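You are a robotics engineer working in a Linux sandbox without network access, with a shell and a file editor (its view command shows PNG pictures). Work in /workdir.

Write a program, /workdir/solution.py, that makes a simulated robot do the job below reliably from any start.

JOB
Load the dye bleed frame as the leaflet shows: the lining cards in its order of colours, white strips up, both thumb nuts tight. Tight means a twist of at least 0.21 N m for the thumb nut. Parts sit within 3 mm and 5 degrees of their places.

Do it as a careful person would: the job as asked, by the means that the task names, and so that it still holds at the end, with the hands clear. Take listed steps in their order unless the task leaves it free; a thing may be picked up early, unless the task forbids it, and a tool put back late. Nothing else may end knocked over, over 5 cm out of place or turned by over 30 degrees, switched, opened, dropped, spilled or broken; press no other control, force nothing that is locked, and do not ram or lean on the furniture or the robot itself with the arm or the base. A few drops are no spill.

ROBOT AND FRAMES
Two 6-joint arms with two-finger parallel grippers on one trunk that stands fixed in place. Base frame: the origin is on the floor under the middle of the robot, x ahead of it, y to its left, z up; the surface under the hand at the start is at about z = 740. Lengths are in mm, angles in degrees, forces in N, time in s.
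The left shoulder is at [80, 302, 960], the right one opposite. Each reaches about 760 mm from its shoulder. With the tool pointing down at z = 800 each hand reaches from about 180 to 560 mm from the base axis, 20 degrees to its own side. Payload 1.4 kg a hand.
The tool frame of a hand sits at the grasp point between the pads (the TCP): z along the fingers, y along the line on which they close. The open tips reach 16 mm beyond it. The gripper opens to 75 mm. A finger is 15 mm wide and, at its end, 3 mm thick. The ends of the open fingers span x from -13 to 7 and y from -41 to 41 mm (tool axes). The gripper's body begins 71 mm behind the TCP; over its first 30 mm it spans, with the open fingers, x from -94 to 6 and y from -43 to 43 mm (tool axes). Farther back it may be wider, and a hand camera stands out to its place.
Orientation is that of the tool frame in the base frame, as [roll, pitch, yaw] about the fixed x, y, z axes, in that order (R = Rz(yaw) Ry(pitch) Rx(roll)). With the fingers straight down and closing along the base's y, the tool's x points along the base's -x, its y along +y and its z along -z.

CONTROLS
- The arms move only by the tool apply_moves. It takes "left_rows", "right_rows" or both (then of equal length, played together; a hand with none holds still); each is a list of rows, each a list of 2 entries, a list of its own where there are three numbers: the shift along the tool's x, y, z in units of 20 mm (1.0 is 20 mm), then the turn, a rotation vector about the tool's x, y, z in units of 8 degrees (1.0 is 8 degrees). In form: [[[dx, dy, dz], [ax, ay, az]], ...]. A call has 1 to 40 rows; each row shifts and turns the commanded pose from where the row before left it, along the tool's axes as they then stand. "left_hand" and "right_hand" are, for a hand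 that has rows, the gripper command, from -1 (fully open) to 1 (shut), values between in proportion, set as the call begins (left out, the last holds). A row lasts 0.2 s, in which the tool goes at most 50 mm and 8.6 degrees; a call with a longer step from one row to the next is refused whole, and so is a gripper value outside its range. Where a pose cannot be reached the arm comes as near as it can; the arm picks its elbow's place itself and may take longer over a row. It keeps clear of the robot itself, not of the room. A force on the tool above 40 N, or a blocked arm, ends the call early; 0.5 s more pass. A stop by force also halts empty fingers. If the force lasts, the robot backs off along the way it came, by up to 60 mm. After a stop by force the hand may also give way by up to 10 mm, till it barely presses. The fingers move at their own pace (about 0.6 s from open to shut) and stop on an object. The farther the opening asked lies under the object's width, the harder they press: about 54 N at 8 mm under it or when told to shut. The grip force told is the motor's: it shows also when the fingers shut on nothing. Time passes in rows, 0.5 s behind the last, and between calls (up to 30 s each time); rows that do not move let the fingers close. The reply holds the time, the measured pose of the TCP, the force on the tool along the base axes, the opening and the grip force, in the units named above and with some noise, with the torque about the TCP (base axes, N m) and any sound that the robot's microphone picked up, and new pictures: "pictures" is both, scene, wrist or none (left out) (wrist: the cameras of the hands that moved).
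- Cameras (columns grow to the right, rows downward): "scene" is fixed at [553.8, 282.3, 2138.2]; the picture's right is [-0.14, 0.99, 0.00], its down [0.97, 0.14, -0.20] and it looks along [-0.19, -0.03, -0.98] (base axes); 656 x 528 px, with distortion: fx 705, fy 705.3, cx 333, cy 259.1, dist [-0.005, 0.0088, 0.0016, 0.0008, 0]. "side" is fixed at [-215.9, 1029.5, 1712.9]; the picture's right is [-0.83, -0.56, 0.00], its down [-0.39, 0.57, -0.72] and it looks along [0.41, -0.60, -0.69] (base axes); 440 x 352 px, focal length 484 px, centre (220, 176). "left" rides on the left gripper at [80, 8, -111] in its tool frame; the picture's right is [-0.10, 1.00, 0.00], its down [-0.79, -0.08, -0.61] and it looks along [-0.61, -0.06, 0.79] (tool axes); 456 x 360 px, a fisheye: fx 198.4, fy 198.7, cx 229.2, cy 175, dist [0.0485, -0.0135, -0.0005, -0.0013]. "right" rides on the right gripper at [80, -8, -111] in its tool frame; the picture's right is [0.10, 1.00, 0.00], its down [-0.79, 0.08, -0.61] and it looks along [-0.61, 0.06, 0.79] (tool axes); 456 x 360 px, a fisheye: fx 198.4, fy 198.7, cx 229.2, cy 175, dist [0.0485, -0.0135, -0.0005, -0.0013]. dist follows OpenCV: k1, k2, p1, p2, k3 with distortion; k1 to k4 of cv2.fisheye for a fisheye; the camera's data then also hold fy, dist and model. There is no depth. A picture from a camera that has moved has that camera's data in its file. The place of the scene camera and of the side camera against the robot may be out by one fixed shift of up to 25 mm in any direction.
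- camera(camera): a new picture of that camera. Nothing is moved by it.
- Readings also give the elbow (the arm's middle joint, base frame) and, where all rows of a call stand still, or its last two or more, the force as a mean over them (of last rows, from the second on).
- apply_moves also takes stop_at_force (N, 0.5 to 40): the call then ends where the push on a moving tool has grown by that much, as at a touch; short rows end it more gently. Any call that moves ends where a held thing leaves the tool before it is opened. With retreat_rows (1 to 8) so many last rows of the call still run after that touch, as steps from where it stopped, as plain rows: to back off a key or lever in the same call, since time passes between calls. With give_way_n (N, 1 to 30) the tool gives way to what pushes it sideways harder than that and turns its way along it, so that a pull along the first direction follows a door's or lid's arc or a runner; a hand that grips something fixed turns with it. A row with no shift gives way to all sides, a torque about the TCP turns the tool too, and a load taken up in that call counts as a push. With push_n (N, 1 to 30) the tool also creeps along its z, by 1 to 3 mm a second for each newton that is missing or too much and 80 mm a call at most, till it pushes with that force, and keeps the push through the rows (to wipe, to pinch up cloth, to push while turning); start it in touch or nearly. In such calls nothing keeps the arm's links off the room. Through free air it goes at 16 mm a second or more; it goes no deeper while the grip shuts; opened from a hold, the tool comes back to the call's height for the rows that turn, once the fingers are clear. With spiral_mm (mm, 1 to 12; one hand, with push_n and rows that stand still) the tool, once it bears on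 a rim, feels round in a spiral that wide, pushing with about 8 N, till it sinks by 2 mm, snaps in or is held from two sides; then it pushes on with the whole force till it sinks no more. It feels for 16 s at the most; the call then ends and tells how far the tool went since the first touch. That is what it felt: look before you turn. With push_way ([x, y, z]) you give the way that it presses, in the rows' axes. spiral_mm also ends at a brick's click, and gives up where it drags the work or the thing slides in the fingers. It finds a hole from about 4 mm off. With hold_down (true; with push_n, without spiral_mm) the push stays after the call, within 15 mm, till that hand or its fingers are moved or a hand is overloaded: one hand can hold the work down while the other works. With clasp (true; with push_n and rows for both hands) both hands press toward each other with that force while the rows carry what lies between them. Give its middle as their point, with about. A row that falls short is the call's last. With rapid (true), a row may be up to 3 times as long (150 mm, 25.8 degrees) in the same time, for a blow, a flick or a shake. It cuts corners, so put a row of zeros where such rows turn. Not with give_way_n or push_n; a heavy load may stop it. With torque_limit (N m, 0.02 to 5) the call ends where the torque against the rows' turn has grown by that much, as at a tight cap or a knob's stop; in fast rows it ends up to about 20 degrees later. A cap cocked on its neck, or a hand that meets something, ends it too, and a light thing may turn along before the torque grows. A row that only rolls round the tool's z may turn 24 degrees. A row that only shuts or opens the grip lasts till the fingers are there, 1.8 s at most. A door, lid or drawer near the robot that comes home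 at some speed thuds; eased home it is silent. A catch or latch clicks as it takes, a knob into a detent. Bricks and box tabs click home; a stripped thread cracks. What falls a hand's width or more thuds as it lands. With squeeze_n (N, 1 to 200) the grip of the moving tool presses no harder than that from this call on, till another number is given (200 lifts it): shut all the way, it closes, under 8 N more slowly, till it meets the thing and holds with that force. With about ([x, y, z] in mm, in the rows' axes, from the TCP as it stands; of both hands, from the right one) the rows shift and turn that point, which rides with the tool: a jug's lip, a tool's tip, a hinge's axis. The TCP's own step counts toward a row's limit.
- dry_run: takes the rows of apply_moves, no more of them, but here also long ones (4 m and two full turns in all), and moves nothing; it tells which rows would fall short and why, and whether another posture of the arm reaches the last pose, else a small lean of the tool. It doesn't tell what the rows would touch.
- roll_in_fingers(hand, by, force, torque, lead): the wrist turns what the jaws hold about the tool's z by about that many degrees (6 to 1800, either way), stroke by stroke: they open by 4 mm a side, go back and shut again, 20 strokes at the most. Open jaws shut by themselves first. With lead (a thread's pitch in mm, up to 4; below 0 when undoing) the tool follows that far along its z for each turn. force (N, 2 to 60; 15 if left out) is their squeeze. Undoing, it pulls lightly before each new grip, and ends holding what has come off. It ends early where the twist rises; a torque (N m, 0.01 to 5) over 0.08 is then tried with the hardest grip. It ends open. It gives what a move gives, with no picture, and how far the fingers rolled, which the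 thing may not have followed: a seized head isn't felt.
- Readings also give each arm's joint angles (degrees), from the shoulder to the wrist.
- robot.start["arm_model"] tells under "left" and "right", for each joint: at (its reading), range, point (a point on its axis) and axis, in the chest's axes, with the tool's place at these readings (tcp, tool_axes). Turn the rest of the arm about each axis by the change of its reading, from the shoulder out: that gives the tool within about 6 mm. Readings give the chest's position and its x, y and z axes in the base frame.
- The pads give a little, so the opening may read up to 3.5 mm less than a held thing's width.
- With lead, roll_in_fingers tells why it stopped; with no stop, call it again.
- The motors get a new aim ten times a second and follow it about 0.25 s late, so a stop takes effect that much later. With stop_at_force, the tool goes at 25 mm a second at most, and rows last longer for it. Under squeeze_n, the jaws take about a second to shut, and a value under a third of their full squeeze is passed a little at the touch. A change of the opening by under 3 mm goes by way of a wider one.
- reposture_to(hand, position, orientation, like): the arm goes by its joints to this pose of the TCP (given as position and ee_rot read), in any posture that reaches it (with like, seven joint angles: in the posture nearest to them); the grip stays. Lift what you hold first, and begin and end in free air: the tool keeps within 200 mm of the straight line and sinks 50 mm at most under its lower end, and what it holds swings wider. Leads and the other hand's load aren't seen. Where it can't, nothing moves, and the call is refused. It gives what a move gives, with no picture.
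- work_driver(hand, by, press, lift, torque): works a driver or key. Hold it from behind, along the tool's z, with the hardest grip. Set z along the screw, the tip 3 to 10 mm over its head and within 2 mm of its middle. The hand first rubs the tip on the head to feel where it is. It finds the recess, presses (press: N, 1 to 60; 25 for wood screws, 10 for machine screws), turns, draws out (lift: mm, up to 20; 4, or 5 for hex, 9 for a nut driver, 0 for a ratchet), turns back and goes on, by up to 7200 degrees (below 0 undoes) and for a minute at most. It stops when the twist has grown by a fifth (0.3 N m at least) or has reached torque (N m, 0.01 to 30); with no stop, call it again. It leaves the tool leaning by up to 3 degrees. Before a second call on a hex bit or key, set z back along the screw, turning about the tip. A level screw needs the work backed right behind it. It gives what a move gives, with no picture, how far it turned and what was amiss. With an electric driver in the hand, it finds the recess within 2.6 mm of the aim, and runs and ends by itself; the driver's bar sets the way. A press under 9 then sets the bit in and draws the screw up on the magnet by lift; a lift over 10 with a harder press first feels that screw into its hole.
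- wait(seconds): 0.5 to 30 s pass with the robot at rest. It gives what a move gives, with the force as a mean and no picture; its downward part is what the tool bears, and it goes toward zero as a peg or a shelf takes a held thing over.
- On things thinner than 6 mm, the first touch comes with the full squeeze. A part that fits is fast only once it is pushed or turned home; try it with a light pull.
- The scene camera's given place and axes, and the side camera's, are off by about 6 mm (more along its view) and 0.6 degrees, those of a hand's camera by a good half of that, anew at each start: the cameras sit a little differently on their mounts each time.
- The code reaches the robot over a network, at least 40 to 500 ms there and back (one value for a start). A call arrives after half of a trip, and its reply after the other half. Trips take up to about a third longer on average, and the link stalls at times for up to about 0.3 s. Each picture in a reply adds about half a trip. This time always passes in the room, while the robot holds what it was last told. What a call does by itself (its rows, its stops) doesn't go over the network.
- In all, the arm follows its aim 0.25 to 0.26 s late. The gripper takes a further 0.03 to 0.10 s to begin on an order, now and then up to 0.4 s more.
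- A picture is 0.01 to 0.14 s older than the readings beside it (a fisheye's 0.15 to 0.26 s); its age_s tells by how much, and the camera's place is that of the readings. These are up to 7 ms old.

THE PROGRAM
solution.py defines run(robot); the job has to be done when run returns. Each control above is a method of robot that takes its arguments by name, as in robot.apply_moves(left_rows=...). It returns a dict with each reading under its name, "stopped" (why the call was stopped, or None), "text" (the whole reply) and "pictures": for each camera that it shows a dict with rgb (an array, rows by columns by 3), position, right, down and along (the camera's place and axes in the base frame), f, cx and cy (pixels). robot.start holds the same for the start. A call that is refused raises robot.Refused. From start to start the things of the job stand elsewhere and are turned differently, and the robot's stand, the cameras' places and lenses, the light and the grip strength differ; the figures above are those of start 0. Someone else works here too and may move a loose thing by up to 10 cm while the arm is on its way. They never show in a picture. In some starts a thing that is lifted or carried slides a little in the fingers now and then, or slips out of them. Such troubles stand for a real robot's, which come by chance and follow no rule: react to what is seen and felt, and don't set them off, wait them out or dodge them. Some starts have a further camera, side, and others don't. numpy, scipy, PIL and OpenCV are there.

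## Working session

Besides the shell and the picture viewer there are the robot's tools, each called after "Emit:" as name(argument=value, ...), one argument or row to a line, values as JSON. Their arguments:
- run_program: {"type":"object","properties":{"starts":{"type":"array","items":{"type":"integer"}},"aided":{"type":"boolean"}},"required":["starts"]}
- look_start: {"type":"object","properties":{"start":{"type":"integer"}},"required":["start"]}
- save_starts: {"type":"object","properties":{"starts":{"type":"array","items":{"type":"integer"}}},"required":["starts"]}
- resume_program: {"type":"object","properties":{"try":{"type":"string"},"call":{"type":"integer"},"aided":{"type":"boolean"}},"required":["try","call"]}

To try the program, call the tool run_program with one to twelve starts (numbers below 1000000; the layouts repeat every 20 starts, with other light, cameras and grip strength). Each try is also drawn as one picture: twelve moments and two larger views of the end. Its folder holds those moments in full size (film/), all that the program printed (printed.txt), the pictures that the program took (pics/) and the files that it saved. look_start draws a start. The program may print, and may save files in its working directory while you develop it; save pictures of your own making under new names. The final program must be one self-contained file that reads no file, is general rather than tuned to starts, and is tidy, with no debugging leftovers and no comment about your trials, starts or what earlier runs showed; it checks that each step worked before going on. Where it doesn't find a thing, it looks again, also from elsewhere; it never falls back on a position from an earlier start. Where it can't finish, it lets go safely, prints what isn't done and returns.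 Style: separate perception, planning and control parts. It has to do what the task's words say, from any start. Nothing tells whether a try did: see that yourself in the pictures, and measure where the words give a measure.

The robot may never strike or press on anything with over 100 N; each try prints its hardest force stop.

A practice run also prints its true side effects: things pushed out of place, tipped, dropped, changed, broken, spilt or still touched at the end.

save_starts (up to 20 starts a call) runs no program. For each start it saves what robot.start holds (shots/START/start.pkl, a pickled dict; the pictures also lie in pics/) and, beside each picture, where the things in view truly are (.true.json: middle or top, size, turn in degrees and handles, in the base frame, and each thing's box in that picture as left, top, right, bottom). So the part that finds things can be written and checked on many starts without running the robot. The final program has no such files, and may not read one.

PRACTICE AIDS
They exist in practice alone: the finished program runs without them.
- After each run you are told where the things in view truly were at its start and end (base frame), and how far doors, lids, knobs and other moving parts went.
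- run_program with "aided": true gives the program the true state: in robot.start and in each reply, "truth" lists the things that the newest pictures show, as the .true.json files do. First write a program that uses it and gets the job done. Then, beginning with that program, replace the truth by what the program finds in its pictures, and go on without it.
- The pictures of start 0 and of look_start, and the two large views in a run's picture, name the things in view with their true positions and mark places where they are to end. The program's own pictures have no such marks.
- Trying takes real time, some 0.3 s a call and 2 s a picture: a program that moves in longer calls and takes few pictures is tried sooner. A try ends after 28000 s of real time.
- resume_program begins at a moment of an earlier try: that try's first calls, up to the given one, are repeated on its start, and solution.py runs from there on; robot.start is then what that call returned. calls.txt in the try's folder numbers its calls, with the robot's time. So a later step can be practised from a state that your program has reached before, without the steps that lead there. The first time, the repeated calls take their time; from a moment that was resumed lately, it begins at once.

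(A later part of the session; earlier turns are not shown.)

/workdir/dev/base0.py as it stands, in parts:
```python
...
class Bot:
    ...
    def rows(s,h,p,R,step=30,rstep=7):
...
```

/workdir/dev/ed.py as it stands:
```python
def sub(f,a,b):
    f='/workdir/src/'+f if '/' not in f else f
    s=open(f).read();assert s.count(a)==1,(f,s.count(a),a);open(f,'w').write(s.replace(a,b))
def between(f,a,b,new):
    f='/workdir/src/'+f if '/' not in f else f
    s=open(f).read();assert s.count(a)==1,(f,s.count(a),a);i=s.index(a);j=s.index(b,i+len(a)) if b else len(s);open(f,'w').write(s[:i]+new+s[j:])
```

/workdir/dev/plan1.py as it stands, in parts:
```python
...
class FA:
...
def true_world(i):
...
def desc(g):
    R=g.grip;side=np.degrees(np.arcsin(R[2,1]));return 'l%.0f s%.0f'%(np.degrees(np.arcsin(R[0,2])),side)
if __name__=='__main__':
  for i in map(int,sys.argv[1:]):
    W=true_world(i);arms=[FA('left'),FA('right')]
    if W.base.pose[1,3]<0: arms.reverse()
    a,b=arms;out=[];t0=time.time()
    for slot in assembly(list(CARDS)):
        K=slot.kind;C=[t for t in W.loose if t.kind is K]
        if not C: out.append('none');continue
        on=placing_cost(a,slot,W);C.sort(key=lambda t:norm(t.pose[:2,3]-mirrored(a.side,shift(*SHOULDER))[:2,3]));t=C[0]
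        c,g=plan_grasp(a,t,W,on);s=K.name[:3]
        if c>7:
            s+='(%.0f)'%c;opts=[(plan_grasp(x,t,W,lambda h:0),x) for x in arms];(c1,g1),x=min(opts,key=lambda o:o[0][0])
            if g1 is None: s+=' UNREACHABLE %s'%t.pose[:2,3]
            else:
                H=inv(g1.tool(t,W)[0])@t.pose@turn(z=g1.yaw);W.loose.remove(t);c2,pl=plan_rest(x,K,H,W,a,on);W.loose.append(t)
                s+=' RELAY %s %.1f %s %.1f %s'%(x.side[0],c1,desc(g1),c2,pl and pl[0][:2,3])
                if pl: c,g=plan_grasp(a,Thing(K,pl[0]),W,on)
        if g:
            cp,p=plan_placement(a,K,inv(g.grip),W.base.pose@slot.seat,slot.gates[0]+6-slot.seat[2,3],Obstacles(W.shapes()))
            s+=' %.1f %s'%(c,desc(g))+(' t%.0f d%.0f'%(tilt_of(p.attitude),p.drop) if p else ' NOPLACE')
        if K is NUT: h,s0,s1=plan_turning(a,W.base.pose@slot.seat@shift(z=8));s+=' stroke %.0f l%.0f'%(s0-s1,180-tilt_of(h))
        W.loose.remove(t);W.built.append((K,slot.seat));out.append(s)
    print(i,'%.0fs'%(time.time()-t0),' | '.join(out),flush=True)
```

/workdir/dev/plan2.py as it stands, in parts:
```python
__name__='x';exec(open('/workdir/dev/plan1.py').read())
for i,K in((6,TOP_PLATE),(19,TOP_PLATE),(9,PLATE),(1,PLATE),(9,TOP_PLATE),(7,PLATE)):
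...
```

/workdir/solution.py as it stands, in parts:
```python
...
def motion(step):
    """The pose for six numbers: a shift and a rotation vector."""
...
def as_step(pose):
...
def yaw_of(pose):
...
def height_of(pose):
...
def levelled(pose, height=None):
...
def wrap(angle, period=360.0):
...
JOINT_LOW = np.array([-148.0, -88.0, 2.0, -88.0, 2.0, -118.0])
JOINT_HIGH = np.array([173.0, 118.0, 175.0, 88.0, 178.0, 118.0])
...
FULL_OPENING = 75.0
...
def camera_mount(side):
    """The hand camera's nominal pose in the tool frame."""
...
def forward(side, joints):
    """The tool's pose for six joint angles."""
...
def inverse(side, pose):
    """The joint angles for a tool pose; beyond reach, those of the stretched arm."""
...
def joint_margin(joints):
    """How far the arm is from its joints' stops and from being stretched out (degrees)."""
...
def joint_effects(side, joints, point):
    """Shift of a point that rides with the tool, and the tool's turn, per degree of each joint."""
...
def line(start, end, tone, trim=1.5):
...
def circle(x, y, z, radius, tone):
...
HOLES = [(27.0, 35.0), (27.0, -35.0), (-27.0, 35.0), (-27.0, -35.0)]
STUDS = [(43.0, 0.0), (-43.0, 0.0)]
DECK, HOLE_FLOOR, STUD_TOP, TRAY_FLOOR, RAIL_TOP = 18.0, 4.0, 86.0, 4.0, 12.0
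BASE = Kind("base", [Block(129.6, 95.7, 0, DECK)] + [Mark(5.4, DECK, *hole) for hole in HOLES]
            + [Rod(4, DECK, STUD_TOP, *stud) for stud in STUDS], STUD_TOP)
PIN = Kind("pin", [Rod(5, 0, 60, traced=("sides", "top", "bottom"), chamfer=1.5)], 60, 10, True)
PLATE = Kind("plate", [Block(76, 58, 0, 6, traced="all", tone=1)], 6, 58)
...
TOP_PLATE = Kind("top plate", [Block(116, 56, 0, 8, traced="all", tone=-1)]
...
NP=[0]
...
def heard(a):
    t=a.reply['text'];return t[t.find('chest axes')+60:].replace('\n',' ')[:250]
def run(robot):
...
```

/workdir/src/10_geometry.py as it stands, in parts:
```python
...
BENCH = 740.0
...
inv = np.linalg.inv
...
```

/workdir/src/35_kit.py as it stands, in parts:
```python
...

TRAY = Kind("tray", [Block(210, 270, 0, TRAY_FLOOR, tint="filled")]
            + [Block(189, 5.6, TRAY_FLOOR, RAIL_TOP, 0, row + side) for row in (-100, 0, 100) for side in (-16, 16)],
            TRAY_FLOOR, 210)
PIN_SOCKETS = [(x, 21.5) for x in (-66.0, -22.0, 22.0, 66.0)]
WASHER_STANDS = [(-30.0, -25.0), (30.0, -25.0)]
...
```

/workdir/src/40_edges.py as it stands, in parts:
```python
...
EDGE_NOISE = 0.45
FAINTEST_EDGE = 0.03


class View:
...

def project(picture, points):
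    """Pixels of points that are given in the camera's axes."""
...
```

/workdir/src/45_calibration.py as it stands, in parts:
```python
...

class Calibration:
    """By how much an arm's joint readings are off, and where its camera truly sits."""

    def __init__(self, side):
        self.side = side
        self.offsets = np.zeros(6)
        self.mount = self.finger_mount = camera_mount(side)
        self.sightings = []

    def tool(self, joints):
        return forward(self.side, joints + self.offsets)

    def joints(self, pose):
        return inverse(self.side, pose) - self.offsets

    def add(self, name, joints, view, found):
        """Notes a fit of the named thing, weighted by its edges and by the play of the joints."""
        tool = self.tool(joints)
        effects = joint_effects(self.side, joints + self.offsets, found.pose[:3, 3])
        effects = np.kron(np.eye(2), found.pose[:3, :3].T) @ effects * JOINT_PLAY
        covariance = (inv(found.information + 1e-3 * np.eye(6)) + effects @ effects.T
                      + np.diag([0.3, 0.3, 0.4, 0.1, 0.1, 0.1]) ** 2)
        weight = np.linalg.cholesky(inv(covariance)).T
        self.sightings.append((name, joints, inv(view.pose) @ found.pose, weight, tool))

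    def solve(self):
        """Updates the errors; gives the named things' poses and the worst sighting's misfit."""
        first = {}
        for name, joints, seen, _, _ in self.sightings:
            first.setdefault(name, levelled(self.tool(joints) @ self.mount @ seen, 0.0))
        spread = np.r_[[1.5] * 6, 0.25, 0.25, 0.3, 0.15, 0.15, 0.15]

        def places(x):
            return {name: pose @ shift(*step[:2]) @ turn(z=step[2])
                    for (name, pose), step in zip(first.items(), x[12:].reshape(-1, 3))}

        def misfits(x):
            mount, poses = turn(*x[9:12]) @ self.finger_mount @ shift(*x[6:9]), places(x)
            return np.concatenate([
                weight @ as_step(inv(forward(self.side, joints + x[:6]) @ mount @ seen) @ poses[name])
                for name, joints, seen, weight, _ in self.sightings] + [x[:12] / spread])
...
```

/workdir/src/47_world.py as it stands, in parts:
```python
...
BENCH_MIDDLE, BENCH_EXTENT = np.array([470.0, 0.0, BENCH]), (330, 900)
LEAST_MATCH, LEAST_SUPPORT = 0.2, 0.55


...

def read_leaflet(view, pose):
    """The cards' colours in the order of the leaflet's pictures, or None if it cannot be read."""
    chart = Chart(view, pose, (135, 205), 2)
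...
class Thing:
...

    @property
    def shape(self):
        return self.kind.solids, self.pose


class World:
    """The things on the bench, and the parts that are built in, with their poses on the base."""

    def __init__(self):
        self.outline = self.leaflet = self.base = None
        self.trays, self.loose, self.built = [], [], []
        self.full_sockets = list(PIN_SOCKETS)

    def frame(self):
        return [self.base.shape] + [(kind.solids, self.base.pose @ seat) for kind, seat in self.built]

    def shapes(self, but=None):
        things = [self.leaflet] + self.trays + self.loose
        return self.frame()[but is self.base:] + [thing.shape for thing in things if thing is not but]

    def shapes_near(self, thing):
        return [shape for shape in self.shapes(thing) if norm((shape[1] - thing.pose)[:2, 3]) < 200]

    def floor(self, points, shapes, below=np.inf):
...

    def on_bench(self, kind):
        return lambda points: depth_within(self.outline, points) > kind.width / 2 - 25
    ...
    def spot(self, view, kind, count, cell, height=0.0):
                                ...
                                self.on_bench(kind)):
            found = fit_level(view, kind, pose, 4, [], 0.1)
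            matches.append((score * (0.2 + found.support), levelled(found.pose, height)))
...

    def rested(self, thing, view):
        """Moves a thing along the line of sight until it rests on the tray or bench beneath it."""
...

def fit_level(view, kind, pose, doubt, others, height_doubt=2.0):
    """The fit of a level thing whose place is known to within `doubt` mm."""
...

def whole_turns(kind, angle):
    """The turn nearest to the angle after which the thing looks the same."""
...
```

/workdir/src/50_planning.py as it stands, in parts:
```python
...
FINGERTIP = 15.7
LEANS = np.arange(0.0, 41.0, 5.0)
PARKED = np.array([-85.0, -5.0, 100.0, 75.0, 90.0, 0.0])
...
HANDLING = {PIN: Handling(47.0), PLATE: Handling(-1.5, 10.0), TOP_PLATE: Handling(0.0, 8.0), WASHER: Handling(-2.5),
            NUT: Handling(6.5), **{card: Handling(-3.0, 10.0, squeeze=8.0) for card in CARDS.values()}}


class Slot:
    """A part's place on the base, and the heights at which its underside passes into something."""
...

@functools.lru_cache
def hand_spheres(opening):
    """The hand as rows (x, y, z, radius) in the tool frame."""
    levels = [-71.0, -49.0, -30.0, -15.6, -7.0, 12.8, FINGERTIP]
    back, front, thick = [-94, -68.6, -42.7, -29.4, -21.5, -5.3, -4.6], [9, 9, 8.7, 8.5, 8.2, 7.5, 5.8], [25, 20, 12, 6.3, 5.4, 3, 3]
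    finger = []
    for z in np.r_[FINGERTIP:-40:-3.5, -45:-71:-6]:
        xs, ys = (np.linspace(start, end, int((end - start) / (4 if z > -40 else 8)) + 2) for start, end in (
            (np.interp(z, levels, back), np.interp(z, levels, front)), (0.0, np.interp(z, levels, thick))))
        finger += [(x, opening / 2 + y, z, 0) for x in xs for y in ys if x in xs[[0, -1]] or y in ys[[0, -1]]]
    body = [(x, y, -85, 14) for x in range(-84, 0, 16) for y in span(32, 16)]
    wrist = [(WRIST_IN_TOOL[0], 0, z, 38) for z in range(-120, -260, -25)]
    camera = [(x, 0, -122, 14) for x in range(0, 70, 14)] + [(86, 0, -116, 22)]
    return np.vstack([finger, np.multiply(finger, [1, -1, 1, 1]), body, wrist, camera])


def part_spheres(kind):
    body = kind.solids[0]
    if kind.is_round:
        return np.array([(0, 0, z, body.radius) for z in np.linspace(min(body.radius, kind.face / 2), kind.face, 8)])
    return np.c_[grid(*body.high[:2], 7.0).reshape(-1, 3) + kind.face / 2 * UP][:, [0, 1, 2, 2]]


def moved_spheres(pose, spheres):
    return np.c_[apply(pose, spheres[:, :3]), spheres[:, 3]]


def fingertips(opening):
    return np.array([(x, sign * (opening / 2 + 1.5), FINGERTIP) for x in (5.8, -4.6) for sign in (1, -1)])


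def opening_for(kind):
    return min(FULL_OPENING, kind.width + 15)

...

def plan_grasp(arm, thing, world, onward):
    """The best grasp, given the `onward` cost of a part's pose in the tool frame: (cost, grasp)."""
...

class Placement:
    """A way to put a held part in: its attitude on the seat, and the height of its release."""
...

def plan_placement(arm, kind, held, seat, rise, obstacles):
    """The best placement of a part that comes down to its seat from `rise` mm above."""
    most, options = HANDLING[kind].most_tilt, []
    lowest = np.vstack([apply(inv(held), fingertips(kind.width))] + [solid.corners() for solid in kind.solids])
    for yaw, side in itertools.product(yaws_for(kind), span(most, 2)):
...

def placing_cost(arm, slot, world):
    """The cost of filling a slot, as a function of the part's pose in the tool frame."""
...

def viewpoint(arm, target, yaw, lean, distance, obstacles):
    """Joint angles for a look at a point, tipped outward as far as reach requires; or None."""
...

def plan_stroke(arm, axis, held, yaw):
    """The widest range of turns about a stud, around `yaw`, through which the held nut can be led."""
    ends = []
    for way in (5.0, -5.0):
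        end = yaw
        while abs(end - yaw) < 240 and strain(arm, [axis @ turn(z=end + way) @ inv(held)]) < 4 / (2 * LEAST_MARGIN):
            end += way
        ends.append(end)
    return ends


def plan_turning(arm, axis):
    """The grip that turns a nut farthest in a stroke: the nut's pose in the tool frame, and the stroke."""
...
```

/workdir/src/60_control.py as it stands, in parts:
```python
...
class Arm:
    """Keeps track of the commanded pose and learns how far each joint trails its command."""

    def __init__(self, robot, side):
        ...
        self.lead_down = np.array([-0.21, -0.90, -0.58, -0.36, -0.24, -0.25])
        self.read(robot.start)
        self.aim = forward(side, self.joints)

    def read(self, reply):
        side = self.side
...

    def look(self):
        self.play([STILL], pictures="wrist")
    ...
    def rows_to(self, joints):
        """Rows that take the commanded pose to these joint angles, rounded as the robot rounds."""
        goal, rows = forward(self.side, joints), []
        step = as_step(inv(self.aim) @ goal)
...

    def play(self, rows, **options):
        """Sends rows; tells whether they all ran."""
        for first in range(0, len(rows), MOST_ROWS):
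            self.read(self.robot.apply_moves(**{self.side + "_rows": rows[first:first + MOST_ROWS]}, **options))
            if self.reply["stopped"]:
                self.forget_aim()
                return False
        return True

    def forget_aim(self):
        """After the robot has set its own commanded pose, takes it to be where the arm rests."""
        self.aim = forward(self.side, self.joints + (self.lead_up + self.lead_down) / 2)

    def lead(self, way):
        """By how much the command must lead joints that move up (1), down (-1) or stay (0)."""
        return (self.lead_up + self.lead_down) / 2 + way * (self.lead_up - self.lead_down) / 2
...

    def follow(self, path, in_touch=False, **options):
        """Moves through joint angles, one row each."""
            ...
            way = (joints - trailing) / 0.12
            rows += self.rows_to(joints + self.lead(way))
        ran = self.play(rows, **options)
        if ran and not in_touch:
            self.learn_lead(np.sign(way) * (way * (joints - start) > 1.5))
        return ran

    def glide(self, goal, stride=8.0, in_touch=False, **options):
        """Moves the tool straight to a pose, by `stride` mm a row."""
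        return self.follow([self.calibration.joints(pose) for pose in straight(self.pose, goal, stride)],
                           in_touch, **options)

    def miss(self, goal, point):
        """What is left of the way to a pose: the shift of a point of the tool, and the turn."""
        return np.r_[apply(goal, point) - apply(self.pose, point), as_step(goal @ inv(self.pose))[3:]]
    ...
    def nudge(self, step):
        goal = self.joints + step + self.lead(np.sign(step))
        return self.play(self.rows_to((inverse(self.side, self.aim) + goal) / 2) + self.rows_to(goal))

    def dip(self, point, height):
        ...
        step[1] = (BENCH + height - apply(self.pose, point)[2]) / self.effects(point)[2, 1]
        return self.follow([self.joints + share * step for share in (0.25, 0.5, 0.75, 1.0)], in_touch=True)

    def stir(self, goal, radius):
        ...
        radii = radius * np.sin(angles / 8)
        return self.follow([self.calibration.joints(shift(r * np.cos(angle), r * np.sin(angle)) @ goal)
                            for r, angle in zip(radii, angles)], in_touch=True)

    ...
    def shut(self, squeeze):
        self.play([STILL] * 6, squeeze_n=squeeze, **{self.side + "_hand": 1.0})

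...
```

```bash
cd /workdir && python3 - <<'E'
exec(open('/workdir/dev/ed.py').read())
between('35_kit.py','TRAY = Kind("tray"','PIN_SOCKETS =','''TRAY_ROWS = (-100.0, 0.0, 100.0)
RAILS = [row + side for row in TRAY_ROWS for side in (-16.0, 16.0)]
RAIL = Kind("rail", [Block(20, 5.6, 0, RAIL_TOP - TRAY_FLOOR)], RAIL_TOP - TRAY_FLOOR, 5.6)
TRAY = Kind("tray", [Block(210, 270, 0, TRAY_FLOOR, tint="filled")]
            + [Block(189, 5.6, TRAY_FLOOR, RAIL_TOP, 0, rail) for rail in RAILS], TRAY_FLOOR, 210)
''')
f='50_planning.py'
sub(f,"LEANS = np.arange(0.0, 41.0, 5.0)","LEANS = np.arange(-10.0, 41.0, 5.0)\nTRAY_SHIFT = 42.0")
sub(f,"NUT: Handling(6.5), **","NUT: Handling(6.5), RAIL: Handling(2.0),\n            **")
between(f,'def plan_grasp(','class Placement','''@functools.lru_cache
def grips_for(kind, plain):
    """Rows (cost, grip, the part's pose in the tool frame if the grip had no sideways tilt)."""
    offsets, sides = ([0.0], [0.0]) if plain or kind.is_round else (span(8, 8), span(12, 2))
    return [((abs(lean - 14) / 22) ** 3 + abs(offset) / 30 + abs(side) / 8 + (side / 7) ** 2,
             grip_on(kind, lean, offset, side), inv(grip_on(kind, lean, offset)))
            for lean, offset, side in itertools.product(LEANS, offsets, sides)]


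def remembered(cost):
    """A function of a pose that is worked out once for each pose."""
    known = functools.lru_cache(None)(lambda numbers: cost(np.reshape(numbers, (4, 4))))
    return lambda pose: known(tuple(pose.ravel()))


def plan_grasp(arm, thing, world, onward=lambda held: 0.0, plain=False, obstacles=None):
    """The best grasp, given the `onward` cost of a part's pose in the tool frame: (cost, grasp)."""
    kind, obstacles = thing.kind, obstacles or Obstacles(world.shapes(but=thing))

    def further(grasp):
        tool = thing.pose @ turn(z=grasp.yaw) @ grasp.grip
        cost = strain(arm, [tool, shift(z=22) @ tool])
        if cost < np.inf:
            tool, rise = grasp.tool(thing, world)
            overlap = kind.face - HANDLING[kind].tips - rise
            cost += 3 / overlap + tightness(obstacles, tool, opening_for(kind)) if overlap > 2.2 else np.inf
        return cost, grasp

    return cheapest([(cost + onward(held), (Grasp(yaw, grip),)) for cost, grip, held in grips_for(kind, plain)
                     for yaw in yaws_for(kind)], further)


''')
sub(f,'''def plan_placement(arm, kind, held, seat, rise, obstacles):
    """The best placement of a part that comes down to its seat from `rise` mm above."""
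    most, options = HANDLING[kind].most_tilt, []
''','''def plan_placement(arm, kind, held, seat, rise, obstacles, most=0.0):
    """The best placement of a part that comes down from `rise` mm above, tilted by so much at most."""
    options = []
''')
between(f,'def placing_cost(','def viewpoint(','''def plan_filling(arm, slot, held, world, obstacles):
    return plan_placement(arm, slot.kind, held, world.base.pose @ slot.seat, slot.gates[0] + 6 - slot.seat[2, 3],
                          obstacles, HANDLING[slot.kind].most_tilt)


def filling_cost(arm, slot, world):
    """The cost of filling a slot, as a function of the part's pose in the tool frame."""
    obstacles = Obstacles(world.shapes())
    return remembered(lambda held: plan_filling(arm, slot, held, world, obstacles)[0])


def distance_from(arm, pose):
    return norm(pose[:2, 3] - mirrored(arm.side, shift(*SHOULDER))[:2, 3])


def resting_places(kind, world, carrier, taker, onward, count=25):
    """Free places on the bench or on rails from which `taker` can go on with a part: (cost, (seat,))."""
    obstacles, body = Obstacles(world.shapes()), part_spheres(kind)
    spots = [(shift(*point), np.arange(0.0, 180.0, 180.0 if kind.is_round else 22.5), 1.0)
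             for point in (BENCH_MIDDLE + grid(*BENCH_EXTENT, 20.0)).reshape(-1, 3)
             if depth_within(world.outline, point) > kind.solids[0].reach + 12]
    spots += [(tray.pose @ shift(along, row, RAIL_TOP), [0.0], 0.0) for tray in world.trays for row in TRAY_ROWS
              for along in span(92 - kind.solids[0].reach, 20) if tray.kind is TRAY and not kind.is_round]
    options, places = [], []
    for spot_pose, yaws, cost in spots:
        far = np.array([distance_from(arm, spot_pose) for arm in (carrier, taker)])
        if far.max() < 630 and obstacles.gap(body[:1] * 0 + [0, 0, 2, kind.width / 2], spot_pose, spot_pose[2, 3] + 1) > 8:
            options += [(cost + np.sum(((far - 360) / 170) ** 4), spot_pose @ turn(z=yaw)) for yaw in yaws]
    for cost, seat in sorted(options, key=lambda option: option[0]):
        room = obstacles.gap(body, seat, seat[2, 3] + 1)
        if room > 8 and len(places) < count:
            cost += 12 / room + plan_grasp(taker, Thing(kind, seat), world, onward, True, obstacles)[0]
            places += [(cost, (seat,))] * bool(cost < np.inf)
    return places


def plan_rest(arm, kind, held, places, obstacles):
    """Where and how to put a held part down: (cost, (seat, placement))."""
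    def further(seat):
        cost, placement = plan_placement(arm, kind, held, seat, 15, obstacles)
        return cost, (seat, placement)

    return cheapest(places, further, patience=6)


def plan_relay(carrier, taker, thing, world, onward):
    """How to take a part to where `taker` can pick it up well: (cost, grasp, resting places)."""
    places, obstacles = resting_places(thing.kind, world, carrier, taker, onward), Obstacles(world.shapes(but=thing))
    resting = remembered(lambda held: plan_rest(carrier, thing.kind, held, places, obstacles)[0])
    return *plan_grasp(carrier, thing, world, resting, obstacles=obstacles), places


def plan_drawing(arm, tray, thing, world):
    """How to draw a tray nearer for the sake of a part on it: (cost, (rail, grasp, shift))."""
    riders = [tray] + world.lying_on(tray)
    others = Obstacles([shape for shape in world.shapes() if not any(shape[1] is rider.pose for rider in riders)])
    rim = np.insert(tray.kind.solids[0].outline(1000 * UP)[::4, :3], 3, 0, axis=1)
    inward = mirrored(arm.side, shift(*SHOULDER))[:2, 3] - thing.pose[:2, 3]
    for angle in (0, 15, -15, 30, -30, 45, -45):
        draw = shift(*apply(turn(z=angle), np.r_[TRAY_SHIFT * unit(inward), 0]))
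        if others.gap(rim, draw @ tray.pose, BENCH + 1) > 6:
            break
    else:
        return np.inf, None

    def further(rail):
        cost, grasp = plan_grasp(arm, rail, world, plain=True)
        return cost + (strain(arm, [draw @ grasp.tool(rail, world)[0]]) if grasp else 0), (rail, grasp, draw)

    return cheapest([(np.hypot(along, across / 3) / 40, (Thing(RAIL, tray.pose @ shift(along, across, TRAY_FLOOR)),))
                     for along in span(75, 25) for across in RAILS], further)


''')
sub('47_world.py','    def on_bench(self','''    def lying_on(self, tray):
        return [thing for thing in self.loose if tray.kind.solids[0].covers(apply(inv(tray.pose), thing.pose[:3, 3]))]

    def on_bench(self''')
s=open('dev/plan1.py').read()
s=s[:s.index("if __name__")]+'''if __name__=='__main__':
  for i in map(int,sys.argv[1:]):
    W=true_world(i);arms=[FA('left'),FA('right')]
    if W.base.pose[1,3]<0: arms.reverse()
    a,b=arms;out=[];t0=time.time()
    for slot in assembly(list(CARDS)):
        K=slot.kind;C=[t for t in W.loose if t.kind is K]
        if not C: out.append('none');continue
        on=filling_cost(a,slot,W);t=min(C,key=lambda t:distance_from(a,t.pose));s=K.name[:3]
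        least=min(on(h) for _,_,h in grips_for(K,True))
        c,g=plan_grasp(a,t,W,on)
        if c>least+3.2:
            hard,x=min([(plan_grasp(x,t,W)[0]+distance_from(x,t.pose)/1e4,distance_from(x,t.pose),x) for x in arms])[::2]
            if hard>3.2:
                tray=[r for r in W.trays if t in W.lying_on(r)][0];cd,pl=plan_drawing(x,tray,t,W);s+=' DRAW %s %.1f->%.1f'%(x.side[0],hard,cd)
                if pl:
                    for r in [tray]+W.lying_on(tray): r.pose=pl[2]@r.pose
                c,g=plan_grasp(a,t,W,on)
        if c>least+3.8:
            s+='(%.0f)'%c;(c1,g1,places),x=min([(plan_relay(x,a,t,W,on),x) for x in arms],key=lambda o:o[0][0])
            if g1 is None: s+=' NORELAY %s'%t.pose[:2,3]
            else:
                H=inv(g1.tool(t,W)[0])@t.pose@turn(z=g1.yaw);c2,pl=plan_rest(x,K,H,places,Obstacles(W.shapes(but=t)))
                s+=' RELAY %s %.1f %s %s'%(x.side[0],c1,desc(g1),pl and pl[0][:3,3].round())
                if pl: t.pose=pl[0];c,g=plan_grasp(a,t,W,on)
        if g:
            cp,p=plan_filling(a,slot,inv(g.grip),W,Obstacles(W.shapes(but=t)))
            s+=' %.1f %s'%(c,desc(g))+(' t%.0f d%.0f'%(tilt_of(p.attitude),p.drop) if p else ' NOPLACE')
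        else: s+=' FAIL'
        if K is NUT: h,s0,s1=plan_turning(a,W.base.pose@slot.seat@shift(z=8));s+=' stroke %.0f l%.0f'%(s0-s1,180-tilt_of(h))
        W.loose.remove(t);W.built.append((K,slot.seat))
        if c>4.8 or s.upper()[3:]!=s.swapcase()[3:]: out.append(s.replace(' s0','').replace(' t0',''))
    print(i,'%.0fs'%(time.time()-t0),' | '.join(out),flush=True)
'''
open('dev/plan1.py','w').write(s)
E
(python3 dev/plan1.py 0 1 2 3 4 5 6 7 8 10 > tmp/o1.txt 2>&1 &) ; python3 dev/plan1.py 9 11 12 13 14 15 16 17 18 19 > tmp/o2.txt 2>&1; sleep 15; cat tmp/o1.txt tmp/o2.txt
```

```text
0 5s 
1 8s red(9) RELAY r 7.9 l20 [390. 100. 740.] 3.3 l20 d3 | pla DRAW l 5.7->1.7 2.7 l15 d2 | top DRAW r 3.8->1.6(inf) RELAY r 3.8 l30 [377. -50. 752.] 1.4 l20 d0
2 4s 
3 7s red(6) RELAY l 6.5 l35 s2 [371. 557. 752.] 2.8 l20 d3 | top(inf) RELAY r 4.6 l30 s-2 [382. -52. 752.] 1.3 l20 d0
4 5s pla 5.0 l30 d8 | red(inf) RELAY l 11.0 l40 s6 [379. 402. 752.] 4.2 l30 d3 | top(inf) RELAY r 6.2 l35 s-4 [401. -79. 752.] 1.9 l25 d0 | none
5 7s red 4.9 l35 d10 | top(5) RELAY r 3.0 l15 [ 287. -114.  752.] 1.3 l20 d0
6 7s red(inf) RELAY r 6.5 l20 [350.   0. 740.] 3.2 l20 d3 | top DRAW r inf->1.7(inf) RELAY r 6.0 l30 s-6 [396. -77. 752.] 1.3 l20 d0
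7 5s pla 6.4 l20 t10 d11 | red(8) RELAY l 8.7 l35 [422. 534. 752.] 5.5 l20 t8 d8 | pla 5.7 l20 t8 d6 | pla 4.8 l20 t8 d6 | top(inf) RELAY r 7.9 l35 s-2 [385. -29. 752.] 4.4 l20 t8 d5
8 6s red 5.6 l35 s2 d12 | top(inf) RELAY r 3.1 l20 [340. -81. 752.] 1.3 l20 d0 | none
10 4s 
9 6s pla 6.2 l20 t8 d8 | red(8) RELAY l 9.1 l35 s2 [437. 437. 752.] 5.5 l20 t8 d8 | pla 5.2 l20 t8 d6 | pla DRAW l inf->1.7(8) RELAY l 9.3 l10 s-8 [372. 501. 752.] 4.1 l20 t8 d6 | top DRAW r 4.0->1.6(8) RELAY r 6.7 l25 [352. -63. 752.] 4.4 l20 t8 d5
11 4s 
12 5s red 4.8 l35 d10 | top(8) RELAY r 5.1 l35 s-2 [381. -14. 752.] 1.4 l20 d0
13 4s red 4.8 l35 d10
14 6s 
15 4s 
16 7s red(inf) RELAY l 9.5 l40 s6 [393. 450. 752.] 3.4 l20 d3 | top(inf) RELAY r 4.8 l30 [378. -99. 752.] 2.0 l20 d0
17 4s none
18 6s 
19 6s red(inf) RELAY r 6.4 l20 [390.  60. 740.] 3.2 l20 d3 | pla DRAW l 3.7->1.6 2.0 l20 d2 | top DRAW r inf->1.7(inf) RELAY r 5.8 l30 s-4 [ 385. -111.  752.] 1.4 l20 d0
```

```bash
cd /workdir && python3 - <<'E'
exec(open('/workdir/dev/ed.py').read())
f='50_planning.py'
between(f,'def plan_stroke(',None,'''def plan_stroke(arm, axis, held, yaw):
    """The ends of the range of turns about a stud, around `yaw`, through which a nut can be led."""
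    ends = []
    for way in (5.0, -5.0):
        end = yaw
        while abs(end - yaw) < 240 and strain(arm, [axis @ turn(z=end + way) @ inv(held)]) < 2 / LEAST_MARGIN:
            end += way
        ends.append(end)
    return ends


''')
between(f,'def plan_filling(','def filling_cost','''def plan_filling(arm, slot, held, world, obstacles):
    seat = world.base.pose @ slot.seat
    cost, placement = plan_placement(arm, slot.kind, held, seat, slot.gates[0].height + 6 - height_of(seat),
                                     obstacles, HANDLING[slot.kind].most_tilt)
    if slot.kind is NUT and placement:
        start, end = plan_stroke(arm, seat @ shift(z=8), held, yaw_of(placement.attitude))
        cost += 300 / min(start - end + 1, 200)
    return cost, placement


''')
between(f,'class Slot:','@functools.lru_cache\ndef hand_sph','''class Gate:
    """A height at which a part's underside passes into something, and its corners that must pass."""

    def __init__(self, height, along=0.0, across=0.0):
        self.height, self.across = height, across
        self.corners = np.array([(x, y, 0.0) for x in (along, -along) for y in (across, -across)])


class Slot:
    """A part's seat on the base, and the gates on its way there."""

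    def __init__(self, kind, place, height, gates):
        self.kind, self.seat, self.gates = kind, shift(*place, height), gates


def assembly(colours):
    """The slots in the order in which the leaflet fills them."""
    slots, height = [Slot(PIN, hole, HOLE_FLOOR, [Gate(DECK)]) for hole in HOLES], DECK
    between_studs, between_pins = Gate(STUD_TOP, STUDS[0][0]), Gate(PIN_TOP, HOLES[0][0], PLATE.width / 2)
    for kind in [layer for colour in colours for layer in (PLATE, CARDS[colour])] + [PLATE]:
        slots.append(Slot(kind, (0, 0), height, [between_studs, between_pins]))
        height += kind.face
    slots.append(Slot(TOP_PLATE, (0, 0), height, [between_studs]))
    for kind, beneath in ((WASHER, TOP_PLATE), (NUT, WASHER)):
        height += beneath.face
        slots += [Slot(kind, stud, height, [Gate(STUD_TOP)]) for stud in STUDS]
    return slots


''')
sub(f,"plan_rest(carrier, thing.kind, held, places, obstacles)[0])","plan_rest(carrier, thing.kind, held, places, obstacles)[0] / 2)")

f='45_calibration.py'
between(f,'class Calibration',None,'''class Calibration:
    """By how much an arm's joint readings are off, and where its camera truly sits."""

    def __init__(self, side):
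        self.side, self.done = side, False
        self.offsets, self.mount = np.zeros(6), camera_mount(side)
        self.mount_steps, self.sightings = [], []

    def tool(self, joints):
        return forward(self.side, joints + self.offsets)

    def joints(self, pose):
        return inverse(self.side, pose) - self.offsets

    def finger_mount(self):
        step = np.median(self.mount_steps, axis=0) if self.mount_steps else np.zeros(6)
        return camera_mount(self.side) @ motion(step)

    def see_fingers(self, picture, opening):
        mount, support = measure_mount(picture, self.side, opening)
        if support > LEAST_SUPPORT:
            self.mount_steps.append(as_step(inv(camera_mount(self.side)) @ mount))
        if not self.sightings:
            self.mount = self.finger_mount()

    def add(self, thing, joints, view, found):
        """Notes a fit of a thing, weighted by its edges and by the play of the joints."""
        effects = joint_effects(self.side, joints + self.offsets, found.pose[:3, 3])
        effects = np.kron(np.eye(2), found.pose[:3, :3].T) @ effects * JOINT_PLAY
        covariance = (inv(found.information + 1e-3 * np.eye(6)) + effects @ effects.T
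                      + np.diag([0.3, 0.3, 0.4, 0.1, 0.1, 0.1]) ** 2)
        self.sightings.append((thing, joints, inv(view.pose) @ found.pose, np.linalg.cholesky(inv(covariance)).T))

    def solve(self, expected, doubt):
        """Updates the errors, given the things' rough poses; gives their poses and the worst misfit."""
        spread = np.r_[[1.5] * 6, 0.25, 0.25, 0.3, 0.15, 0.15, 0.15, [doubt, doubt, doubt / 5] * len(expected)]
        by_fingers = self.finger_mount()

        def unpack(x):
            poses = {thing: pose @ shift(*step[:2]) @ turn(z=step[2])
                     for (thing, pose), step in zip(expected.items(), x[12:].reshape(-1, 3))}
            return x[:6], turn(*x[9:12]) @ by_fingers @ shift(*x[6:9]), poses

        def misfits(x):
            offsets, mount, poses = unpack(x)
            return np.concatenate([x / spread] + [
                weight @ as_step(inv(forward(self.side, joints + offsets) @ mount @ seen) @ poses[thing])
                for thing, joints, seen, weight in self.sightings])

        result = least_squares(misfits, np.zeros(len(spread)), loss="soft_l1", f_scale=2.0, x_scale=spread, max_nfev=60)
        self.offsets, self.mount, poses = unpack(result.x)
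        return poses, norm(result.fun[len(spread):].reshape(-1, 6), axis=1).max()


def camera_error(view, seen, known):
    """The change of a fixed camera's pose that takes things from where it saw them to where they are."""
    before, after = (np.vstack([apply(poses[thing], thing.kind.solids[0].corners()) for thing in known])
                     for poses in (seen, known))

    def misfits(step):
        pixels = project(view.picture, apply(inv(view.pose @ motion(step)), after))
        return np.r_[(pixels - view.project(before)).ravel() / 2, step / [15, 15, 15, 0.6, 0.6, 0.6]]

    return motion(least_squares(misfits, np.zeros(6), loss="soft_l1").x)


''')
sub('47_world.py','LEAST_MATCH, LEAST_SUPPORT = 0.2, 0.55\n','LEAST_MATCH = 0.2\n')
sub('40_edges.py','FAINTEST_EDGE = 0.03\n','FAINTEST_EDGE = 0.03\nLEAST_SUPPORT = 0.55\n')

f='47_world.py'
between(f,'    def frame(self):','    def shapes_near','''    def frame(self):
        return [self.base.shape] + [(kind.solids, self.base.pose @ seat) for kind, seat in self.built]

    def shapes(self, but=None):
        if self.base is None:
            return []
        things = [self.leaflet] + self.trays + self.loose
        return self.frame()[but is self.base:] + [thing.shape for thing in things if thing is not but]

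''')
between(f,'    def rested(self','def fit_level','''    def support(self, kind, pose):
        """The height at which a part rests on the tray or bench beneath it."""
        feet = apply(pose, circle(0, 0, 0, 0.3 * kind.width, 0)[:, :3])
        return np.sort(self.floor(feet, [tray.shape for tray in self.trays]))[-len(feet) // 5]

    def rested(self, thing, view):
        """Moves a part along the line of sight until it rests."""
        sight = thing.pose[:3, 3] - view.pose[:3, 3]
        thing.pose = shift(*sight * (self.support(thing.kind, thing.pose) - height_of(thing.pose)) / sight[2]) @ thing.pose
        return thing

    def move(self, thing, pose):
        """Gives a thing a new pose; a tray takes along what lies on it."""
        for rider in self.lying_on(thing) if thing in self.trays else []:
            rider.pose = pose @ inv(thing.pose) @ rider.pose
        thing.pose = pose

    def locate(self, view, thing, doubt, hidden_by=()):
        """The fit of a level thing, sought by its edges near its pose, then by its colours within `doubt`."""
        others = self.shapes_near(thing) + list(hidden_by)
        found = fit_level(view, thing.kind, thing.pose, min(doubt, 10.0), others)
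        if doubt > 10 and found.support < 0.75 and thing.kind.solids[0].tint:
            second = fit_level(view, thing.kind, spot_near(view.without(hidden_by), thing, doubt), 7, others)
            found = max(found, second, key=lambda one: one.support)
        return found if found.support > LEAST_SUPPORT else None

    def sight(self, view, thing, rough):
        """The fit of a big thing in all six freedoms; `rough` while the arm's errors are unknown."""
        kind, others = thing.kind, self.shapes_near(thing)
        start = spot_near(view, thing, 90 if rough else 25)
        steps = [span(16, 2), span(16, 2), span(14, 7)] if rough else [span(7.5, 1.5), span(7.5, 1.5), span(4, 4)]
        fits = []
        for yaw in np.arange(0, kind.period, 180):
            pose = search(view, kind.solids, start @ turn(z=yaw), steps + [[0], [0], span(4, 2)], others)
            riders = [(solids, pose @ inv(thing.pose) @ place) for solids, place in others]
            fits.append(fit(view, kind.solids, pose, [20, 20, 10, 4, 4, 10], riders, radii=(5, 4, 3, 2, 1.25, 1.25)))
        found = max(fits, key=lambda one: one.support)
        return found if found.support > LEAST_SUPPORT else None


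def spot_near(view, thing, doubt):
    """The pose within `doubt` mm of a thing's own that matches its colours best."""
    kind, size = thing.kind, doubt + thing.kind.solids[0].reach + 25
    (_, pose), = spot(view, kind, thing.pose[:3, 3], (size, size), size / 70, 1,
                      lambda points: norm(points[..., :2] - thing.pose[:2, 3], axis=-1) < doubt)
    back = yaw_of(thing.pose) - yaw_of(pose)
    return pose @ turn(z=back if kind.is_round else back - wrap(back, 180))


''')
between(f,'def whole_turns',None,'''def fit_held(view, kind, pose, others):
    """The fit of a part in the fingers, which may have slid, or swung about their closing line."""
    pivot = min(kind.face, HANDLING[kind].tips + 5) * UP
    spread = [1.5, 0.7, 1.5, 2, 4, 0.01 if kind.is_round else 1]
    found = fit(view, kind.solids, pose, spread, others, radii=(4, 3, 2, 1.25, 1.25), pivot=pivot)
    if found.support < 0.8:
        start = search(view, kind.solids, pose, [span(9, 1.5), span(1.5, 1.5), span(7.5, 1.5), [0], span(30, 2), [0]],
                       others, pivot)
        second = fit(view, kind.solids, start, spread, others, pivot=pivot)
        if second.support > found.support + 0.08:
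            found = second
    return found


''')

f='60_control.py'
sub(f,'''        self.read(robot.start)
        self.aim = forward(side, self.joints)
''','''        self.read(robot.start)
        self.aim, self.aim_known = forward(side, self.joints), True
        self.load = None
''')
sub(f,'''    """Keeps track of the commanded pose and learns how far each joint trails its command."""''','''    """Keeps track of the commanded pose and learns how far each joint trails its command.
    `load` is the part in the fingers, with its pose in the tool frame."""''')
between(f,'    def play(self','    def lead(self','''    def play(self, rows, **options):
        for first in range(0, len(rows), MOST_ROWS):
            self.read(self.robot.apply_moves(**{self.side + "_rows": rows[first:first + MOST_ROWS]}, **options))
            if self.reply["stopped"]:
                self.aim, self.aim_known = forward(self.side, self.joints), False
                raise Trouble(f"the {self.side} arm was stopped: {self.reply['stopped']}")

    def take_aim(self):
        """After a stop, makes the commanded pose known again. The hand must be in free air."""
        self.aim, self.aim_known = forward(self.side, self.joints + self.lead(0)), True
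        self.read(self.robot.reposture_to(
            hand=self.side, position=self.aim[:3, 3].tolist(),
            orientation=Rotation.from_matrix(self.aim[:3, :3]).as_euler("xyz", degrees=True).tolist()))

''')
between(f,'            rows += self.rows_to(joints + self.lead(way))','    def miss(self','''            rows += self.rows_to(joints + self.lead(way))
        self.play(rows)
        if self.aim_known and not in_touch:
            self.learn_lead(np.sign(way) * (way * (joints - start) > 1.5))

    def glide(self, goal, stride=8.0, in_touch=False):
        """Moves the tool straight to a pose, by `stride` mm a row."""
        self.follow([self.calibration.joints(pose) for pose in straight(self.pose, goal, stride)], in_touch)

    def rise(self, height, stride=8.0):
        self.follow(np.linspace(self.joints, raised(self, self.joints, height), int(height / stride) + 2)[1:], True)

''')
sub(f,"def follow(self, path, in_touch=False, **options):","def follow(self, path, in_touch=False):")
sub(f,"goal, rows = forward(self.side, joints), []","goal, rows = forward(self.side, joints.clip(JOINT_LOW + 0.3, JOINT_HIGH - 0.3)), []")
sub(f,"        return self.play(self.rows_to((inverse","        self.play(self.rows_to((inverse")
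sub(f,"        return self.follow([self.joints + share","        self.follow([self.joints + share")
sub(f,'''        return self.follow([self.calibration.joints(shift(r * np.cos(angle), r * np.sin(angle)) @ goal)
                            for r''','''        self.follow([self.calibration.joints(shift(r * np.cos(angle), r * np.sin(angle)) @ goal)
                     for r''')
sub(f,'''    def look(self):''','''    @property
    def load_shape(self):
        return self.load.kind.solids, self.pose @ self.load.pose

    def spheres(self):
        hand = hand_spheres(3 * round(self.opening / 3))
        return np.vstack([hand, moved_spheres(self.load.pose, part_spheres(self.load.kind))]) if self.load else hand

    def holds(self, kind):
        return -5 < self.opening - kind.width < 3

    def look(self):''')
sub(f,"self.play([STILL] * 6, squeeze_n=squeeze,","self.play([STILL] * 9, squeeze_n=squeeze,")
E
cat > src/70_job.py <<'E'
# ======================================================================================
# Control: the job, step by step.
# ======================================================================================

FINE, LOOSE = np.array([0.55, 0.55, 2.0, 1.5, 1.5, 1.0]), np.array([1.0, 1.0, 1.5, 1.5, 1.5, 1.5])
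HOVER = 3.0
CALIBRATION_LOOKS = [(0, 10, 150), (60, 10, 125), (-60, 10, 125), (0, 0, 110), (0, 30, 125)]
TIGHT_TWIST, RISING_TWIST = 0.48, 0.17
MOST_TRIES = 6


class Job:
    def __init__(self, robot):
        self.robot, self.world = robot, World()
        self.arms = [Arm(robot, side) for side in ("left", "right")]
        self.scene, self.scene_error = None, np.eye(4)

    # ---- getting about

    def go(self, arm, joints):
        for other in self.arms:
            if other is not arm:
                self.park(other)
        self.travel(arm, joints)

    def travel(self, arm, joints):
        arm.follow(plan_route(arm, joints, arm.spheres(), Obstacles(self.world.shapes())))

    def park(self, arm):
        if np.abs(arm.joints - PARKED).max() > 5:
            self.travel(arm, PARKED)
        if not arm.aim_known:
            arm.take_aim()

    def look_at(self, arm, target, yaw, lean, distance):
        joints = viewpoint(arm, target, yaw, lean, distance, Obstacles(self.world.shapes()))
        if joints is None:
            return None
        self.go(arm, joints)
        return arm.look()

    @property
    def builder(self):
        return min(self.arms, key=lambda arm: distance_from(arm, self.world.base.pose))

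    # ---- looking round

    def survey(self):
        for arm in self.arms:
            self.park(arm)
        picture = self.robot.camera(camera="scene")["pictures"]["scene"]
        self.scene = View(picture, camera_pose(picture) @ self.scene_error)
        self.world.survey(self.scene)

    def calibrate(self, arm):
        """Finds the arm's errors from several looks at the big things near it."""
        world, calibration, first = self.world, arm.calibration, not any(one.calibration.done for one in self.arms)
        things = sorted(world.trays, key=lambda tray: distance_from(arm, tray.pose) + 150 * (tray.kind is PIN_TRAY))
        things = [world.base] * (arm is self.builder) + things
        expected = {thing: thing.pose for thing in things if thing is things[0] or distance_from(arm, thing.pose) < 620}
        looks = [(things[0], look) for look in CALIBRATION_LOOKS] + [(thing, (0, 0, 150)) for thing in list(expected)[1:]]
        calibration.sightings, misfit, poses = [], np.inf, {}
        arm.open(FULL_OPENING)
        for thing, (yaw, lean, distance) in looks:
            view = self.look_at(arm, thing.pose[:3, 3] + 15 * UP, yaw, lean, distance + 0.25 * (thing.kind.width - 96))
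            if view:
                calibration.see_fingers(view.picture, arm.opening)
                found = world.sight(view, thing, len(calibration.sightings) < 2 or thing not in poses)
                if found:
                    calibration.add(thing, arm.joints, view, found)
                    if abs(wrap(yaw_of(found.pose) - yaw_of(expected[thing]))) > 90:
                        expected[thing] = expected[thing] @ turn(z=180)
                    poses, misfit = calibration.solve({one: expected[one] for one, *_ in calibration.sightings}, 25 if first else 5)
                    for one, pose in poses.items():
                        world.move(one, pose)
        if len(calibration.sightings) < 3 or misfit > 12:
            raise Trouble(f"the {arm.side} arm's looks do not agree")
        calibration.done = True
        if first:
            error = camera_error(self.scene, expected, poses)
            self.scene_error = self.scene_error @ error
            self.scene = View(self.scene.picture, self.scene.pose @ error)
            world.survey(self.scene)

    def ready(self, arm):
        if not arm.calibration.done:
            self.calibrate(arm)
        return arm

    def read_order(self):
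        arm, pose = self.ready(self.builder), self.world.leaflet.pose
        for lean, distance in ((50, 230), (40, 270), (58, 200)):
            outward = np.degrees(np.arctan2(*(pose[:2, 3] - mirrored(arm.side, shift(*SHOULDER))[:2, 3])[::-1]))
            view = self.look_at(arm, apply(pose, [26, 0, 0]), -outward, lean, distance)
            colours = view and read_leaflet(view, pose)
            if colours:
                return colours
        colours = read_leaflet(self.scene, pose)
        if not colours:
            raise Trouble("the leaflet cannot be read")
        return colours

    def find(self, arm, thing, doubt):
        """Looks where a loose part lies; tells how much higher it seems than what it rests on."""
        found = self.world.locate(arm.look(), thing, doubt)
        if not found:
            raise Trouble(f"the {thing.kind.name} is not where it was")
        height = height_of(thing.pose) if thing.kind is PIN else self.world.support(thing.kind, found.pose)
        thing.pose = levelled(found.pose, height)
        return height_of(found.pose) - height

    def watch_load(self, arm, view):
        if not arm.holds(arm.load.kind):
            raise Trouble(f"the {arm.load.kind.name} has left the fingers")
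        found = fit_held(view, arm.load.kind, arm.load_shape[1], self.world.frame())
        if found.support > 0.4:
            arm.load.pose = inv(arm.pose) @ found.pose

    def watch_base(self, arm, view, doubt=5.0):
        """The base's pose as the hand sees it just now."""
        base = self.world.base
        found = self.world.locate(view, base, doubt, [arm.load_shape] if arm.load else [])
        if not found:
            raise Trouble("the base is not where it was")
        base.pose = levelled(found.pose, 0.0)
        return found.pose

    def watch(self, arm, doubt=5.0):
        view = arm.look()
        self.watch_load(arm, view)
        return self.watch_base(arm, view, doubt)

    # ---- picking up and putting down

    def close_on(self, arm, thing, grasp, sag):
        tool, rise = grasp.tool(thing, self.world)
        tool = shift(z=sag) @ tool
        arm.glide(shift(z=4) @ tool, 5)
        arm.settle(tool, ORIGIN, LOOSE, 4, tries=5)
        depth = height_of(tool) - 3 * (rise > 0)
        for _ in range(3):
            arm.dip(ORIGIN, depth)
            if rise > 0 or abs(height_of(arm.pose) - depth) < 1.3:
                break
        arm.shut(HANDLING[thing.kind].squeeze)
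        if not arm.holds(thing.kind):
            raise Trouble(f"the fingers missed the {thing.kind.name}")

    def pick_up(self, arm, thing, onward):
        kind, world = thing.kind, self.world
        for doubt in (30, 10, 10):
            _, grasp = plan_grasp(arm, thing, world, onward)
            if not grasp:
                raise Trouble(f"the {kind.name} cannot be gripped")
            planned = grasp.tool(thing, world)[0]
            self.go(arm, raised(arm, arm.calibration.joints(planned), 45))
            if abs(arm.opening - opening_for(kind)) > 1.5:
                arm.open(opening_for(kind))
            sag = self.find(arm, thing, doubt)
            tool = shift(z=sag) @ grasp.tool(thing, world)[0]
            if norm((tool - planned)[:3, 3]) < 12 and joint_margin(arm.calibration.joints(shift(z=18) @ tool)) > 1:
                break
        arm.glide(shift(z=18) @ tool)
        sag = self.find(arm, thing, 5)
        self.close_on(arm, thing, grasp, sag)
        held = inv(arm.pose) @ shift(z=sag) @ thing.pose @ turn(z=grasp.yaw)
        arm.load = Thing(kind, shift(y=-apply(held, (HANDLING[kind].tips + 4) * UP)[1]) @ held)
        world.take(thing)
        arm.rise(24, 5)
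        self.watch_load(arm, arm.look())

    def let_go(self, arm):
        """Opens the fingers, first easing the arm so that it does not spring."""
        kind, arm.load = arm.load.kind, None
        arm.open(kind.width + 10)

    def put_down(self, arm, places):
        """Lays the held part at the best of some resting places."""
        kind, held = arm.load.kind, arm.load.pose
        _, plan = plan_rest(arm, kind, held, places, Obstacles(self.world.shapes()))
        if not plan:
            raise Trouble(f"there is no room for the {kind.name}")
        seat, placement = plan
        self.go(arm, arm.calibration.joints(shift(z=15 + placement.drop) @ seat @ placement.attitude @ inv(held)))
        self.watch_load(arm, arm.look())
        tool = seat @ placement.attitude @ inv(arm.load.pose)
        arm.glide(shift(z=5) @ tool, 5)
        arm.settle(tool, arm.load.pose[:3, 3], 1.5 * LOOSE, 5, tries=3)
        arm.dip(arm.load.pose[:3, 3], height_of(seat) - 1.5)
        self.world.loose.append(Thing(kind, levelled(arm.load_shape[1], height_of(seat))))
        self.let_go(arm)
        arm.rise(25)

    def draw_nearer(self, arm, tray, thing):
        """Draws a tray a little toward the arm by one of its rails."""
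        world = self.world
        view = self.look_at(arm, tray.pose[:3, 3], 0, 5, 150)
        found = view and world.locate(view, tray, 25)
        if found:
            world.move(tray, levelled(found.pose, 0.0))
            _, plan = plan_drawing(arm, tray, thing, world)
            if plan:
                rail, grasp, draw = plan
                arm.open(opening_for(RAIL))
                self.go(arm, arm.calibration.joints(shift(z=20) @ grasp.tool(rail, world)[0]))
                found = world.locate(arm.look(), tray, 5) or found
                rail.pose = levelled(found.pose, 0.0) @ inv(tray.pose) @ rail.pose
                self.close_on(arm, rail, grasp, height_of(found.pose))
                start = arm.pose
                world.drawn_trays.append(tray.pose[:2, 3])
                arm.glide(draw @ start, 4, in_touch=True)
                arm.open(opening_for(RAIL))
                world.move(tray, levelled(arm.pose @ inv(start) @ tray.pose, 0.0))
                arm.rise(25)

    def fetch(self, slot):
        """Gets a part for the slot into the building hand, by way of a better place if need be."""
        world, builder = self.world, self.ready(self.builder)
        thing = self.nearest(slot.kind)
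        onward = filling_cost(builder, slot, world)
        easiest = min(onward(held) for _, _, held in grips_for(slot.kind, True))
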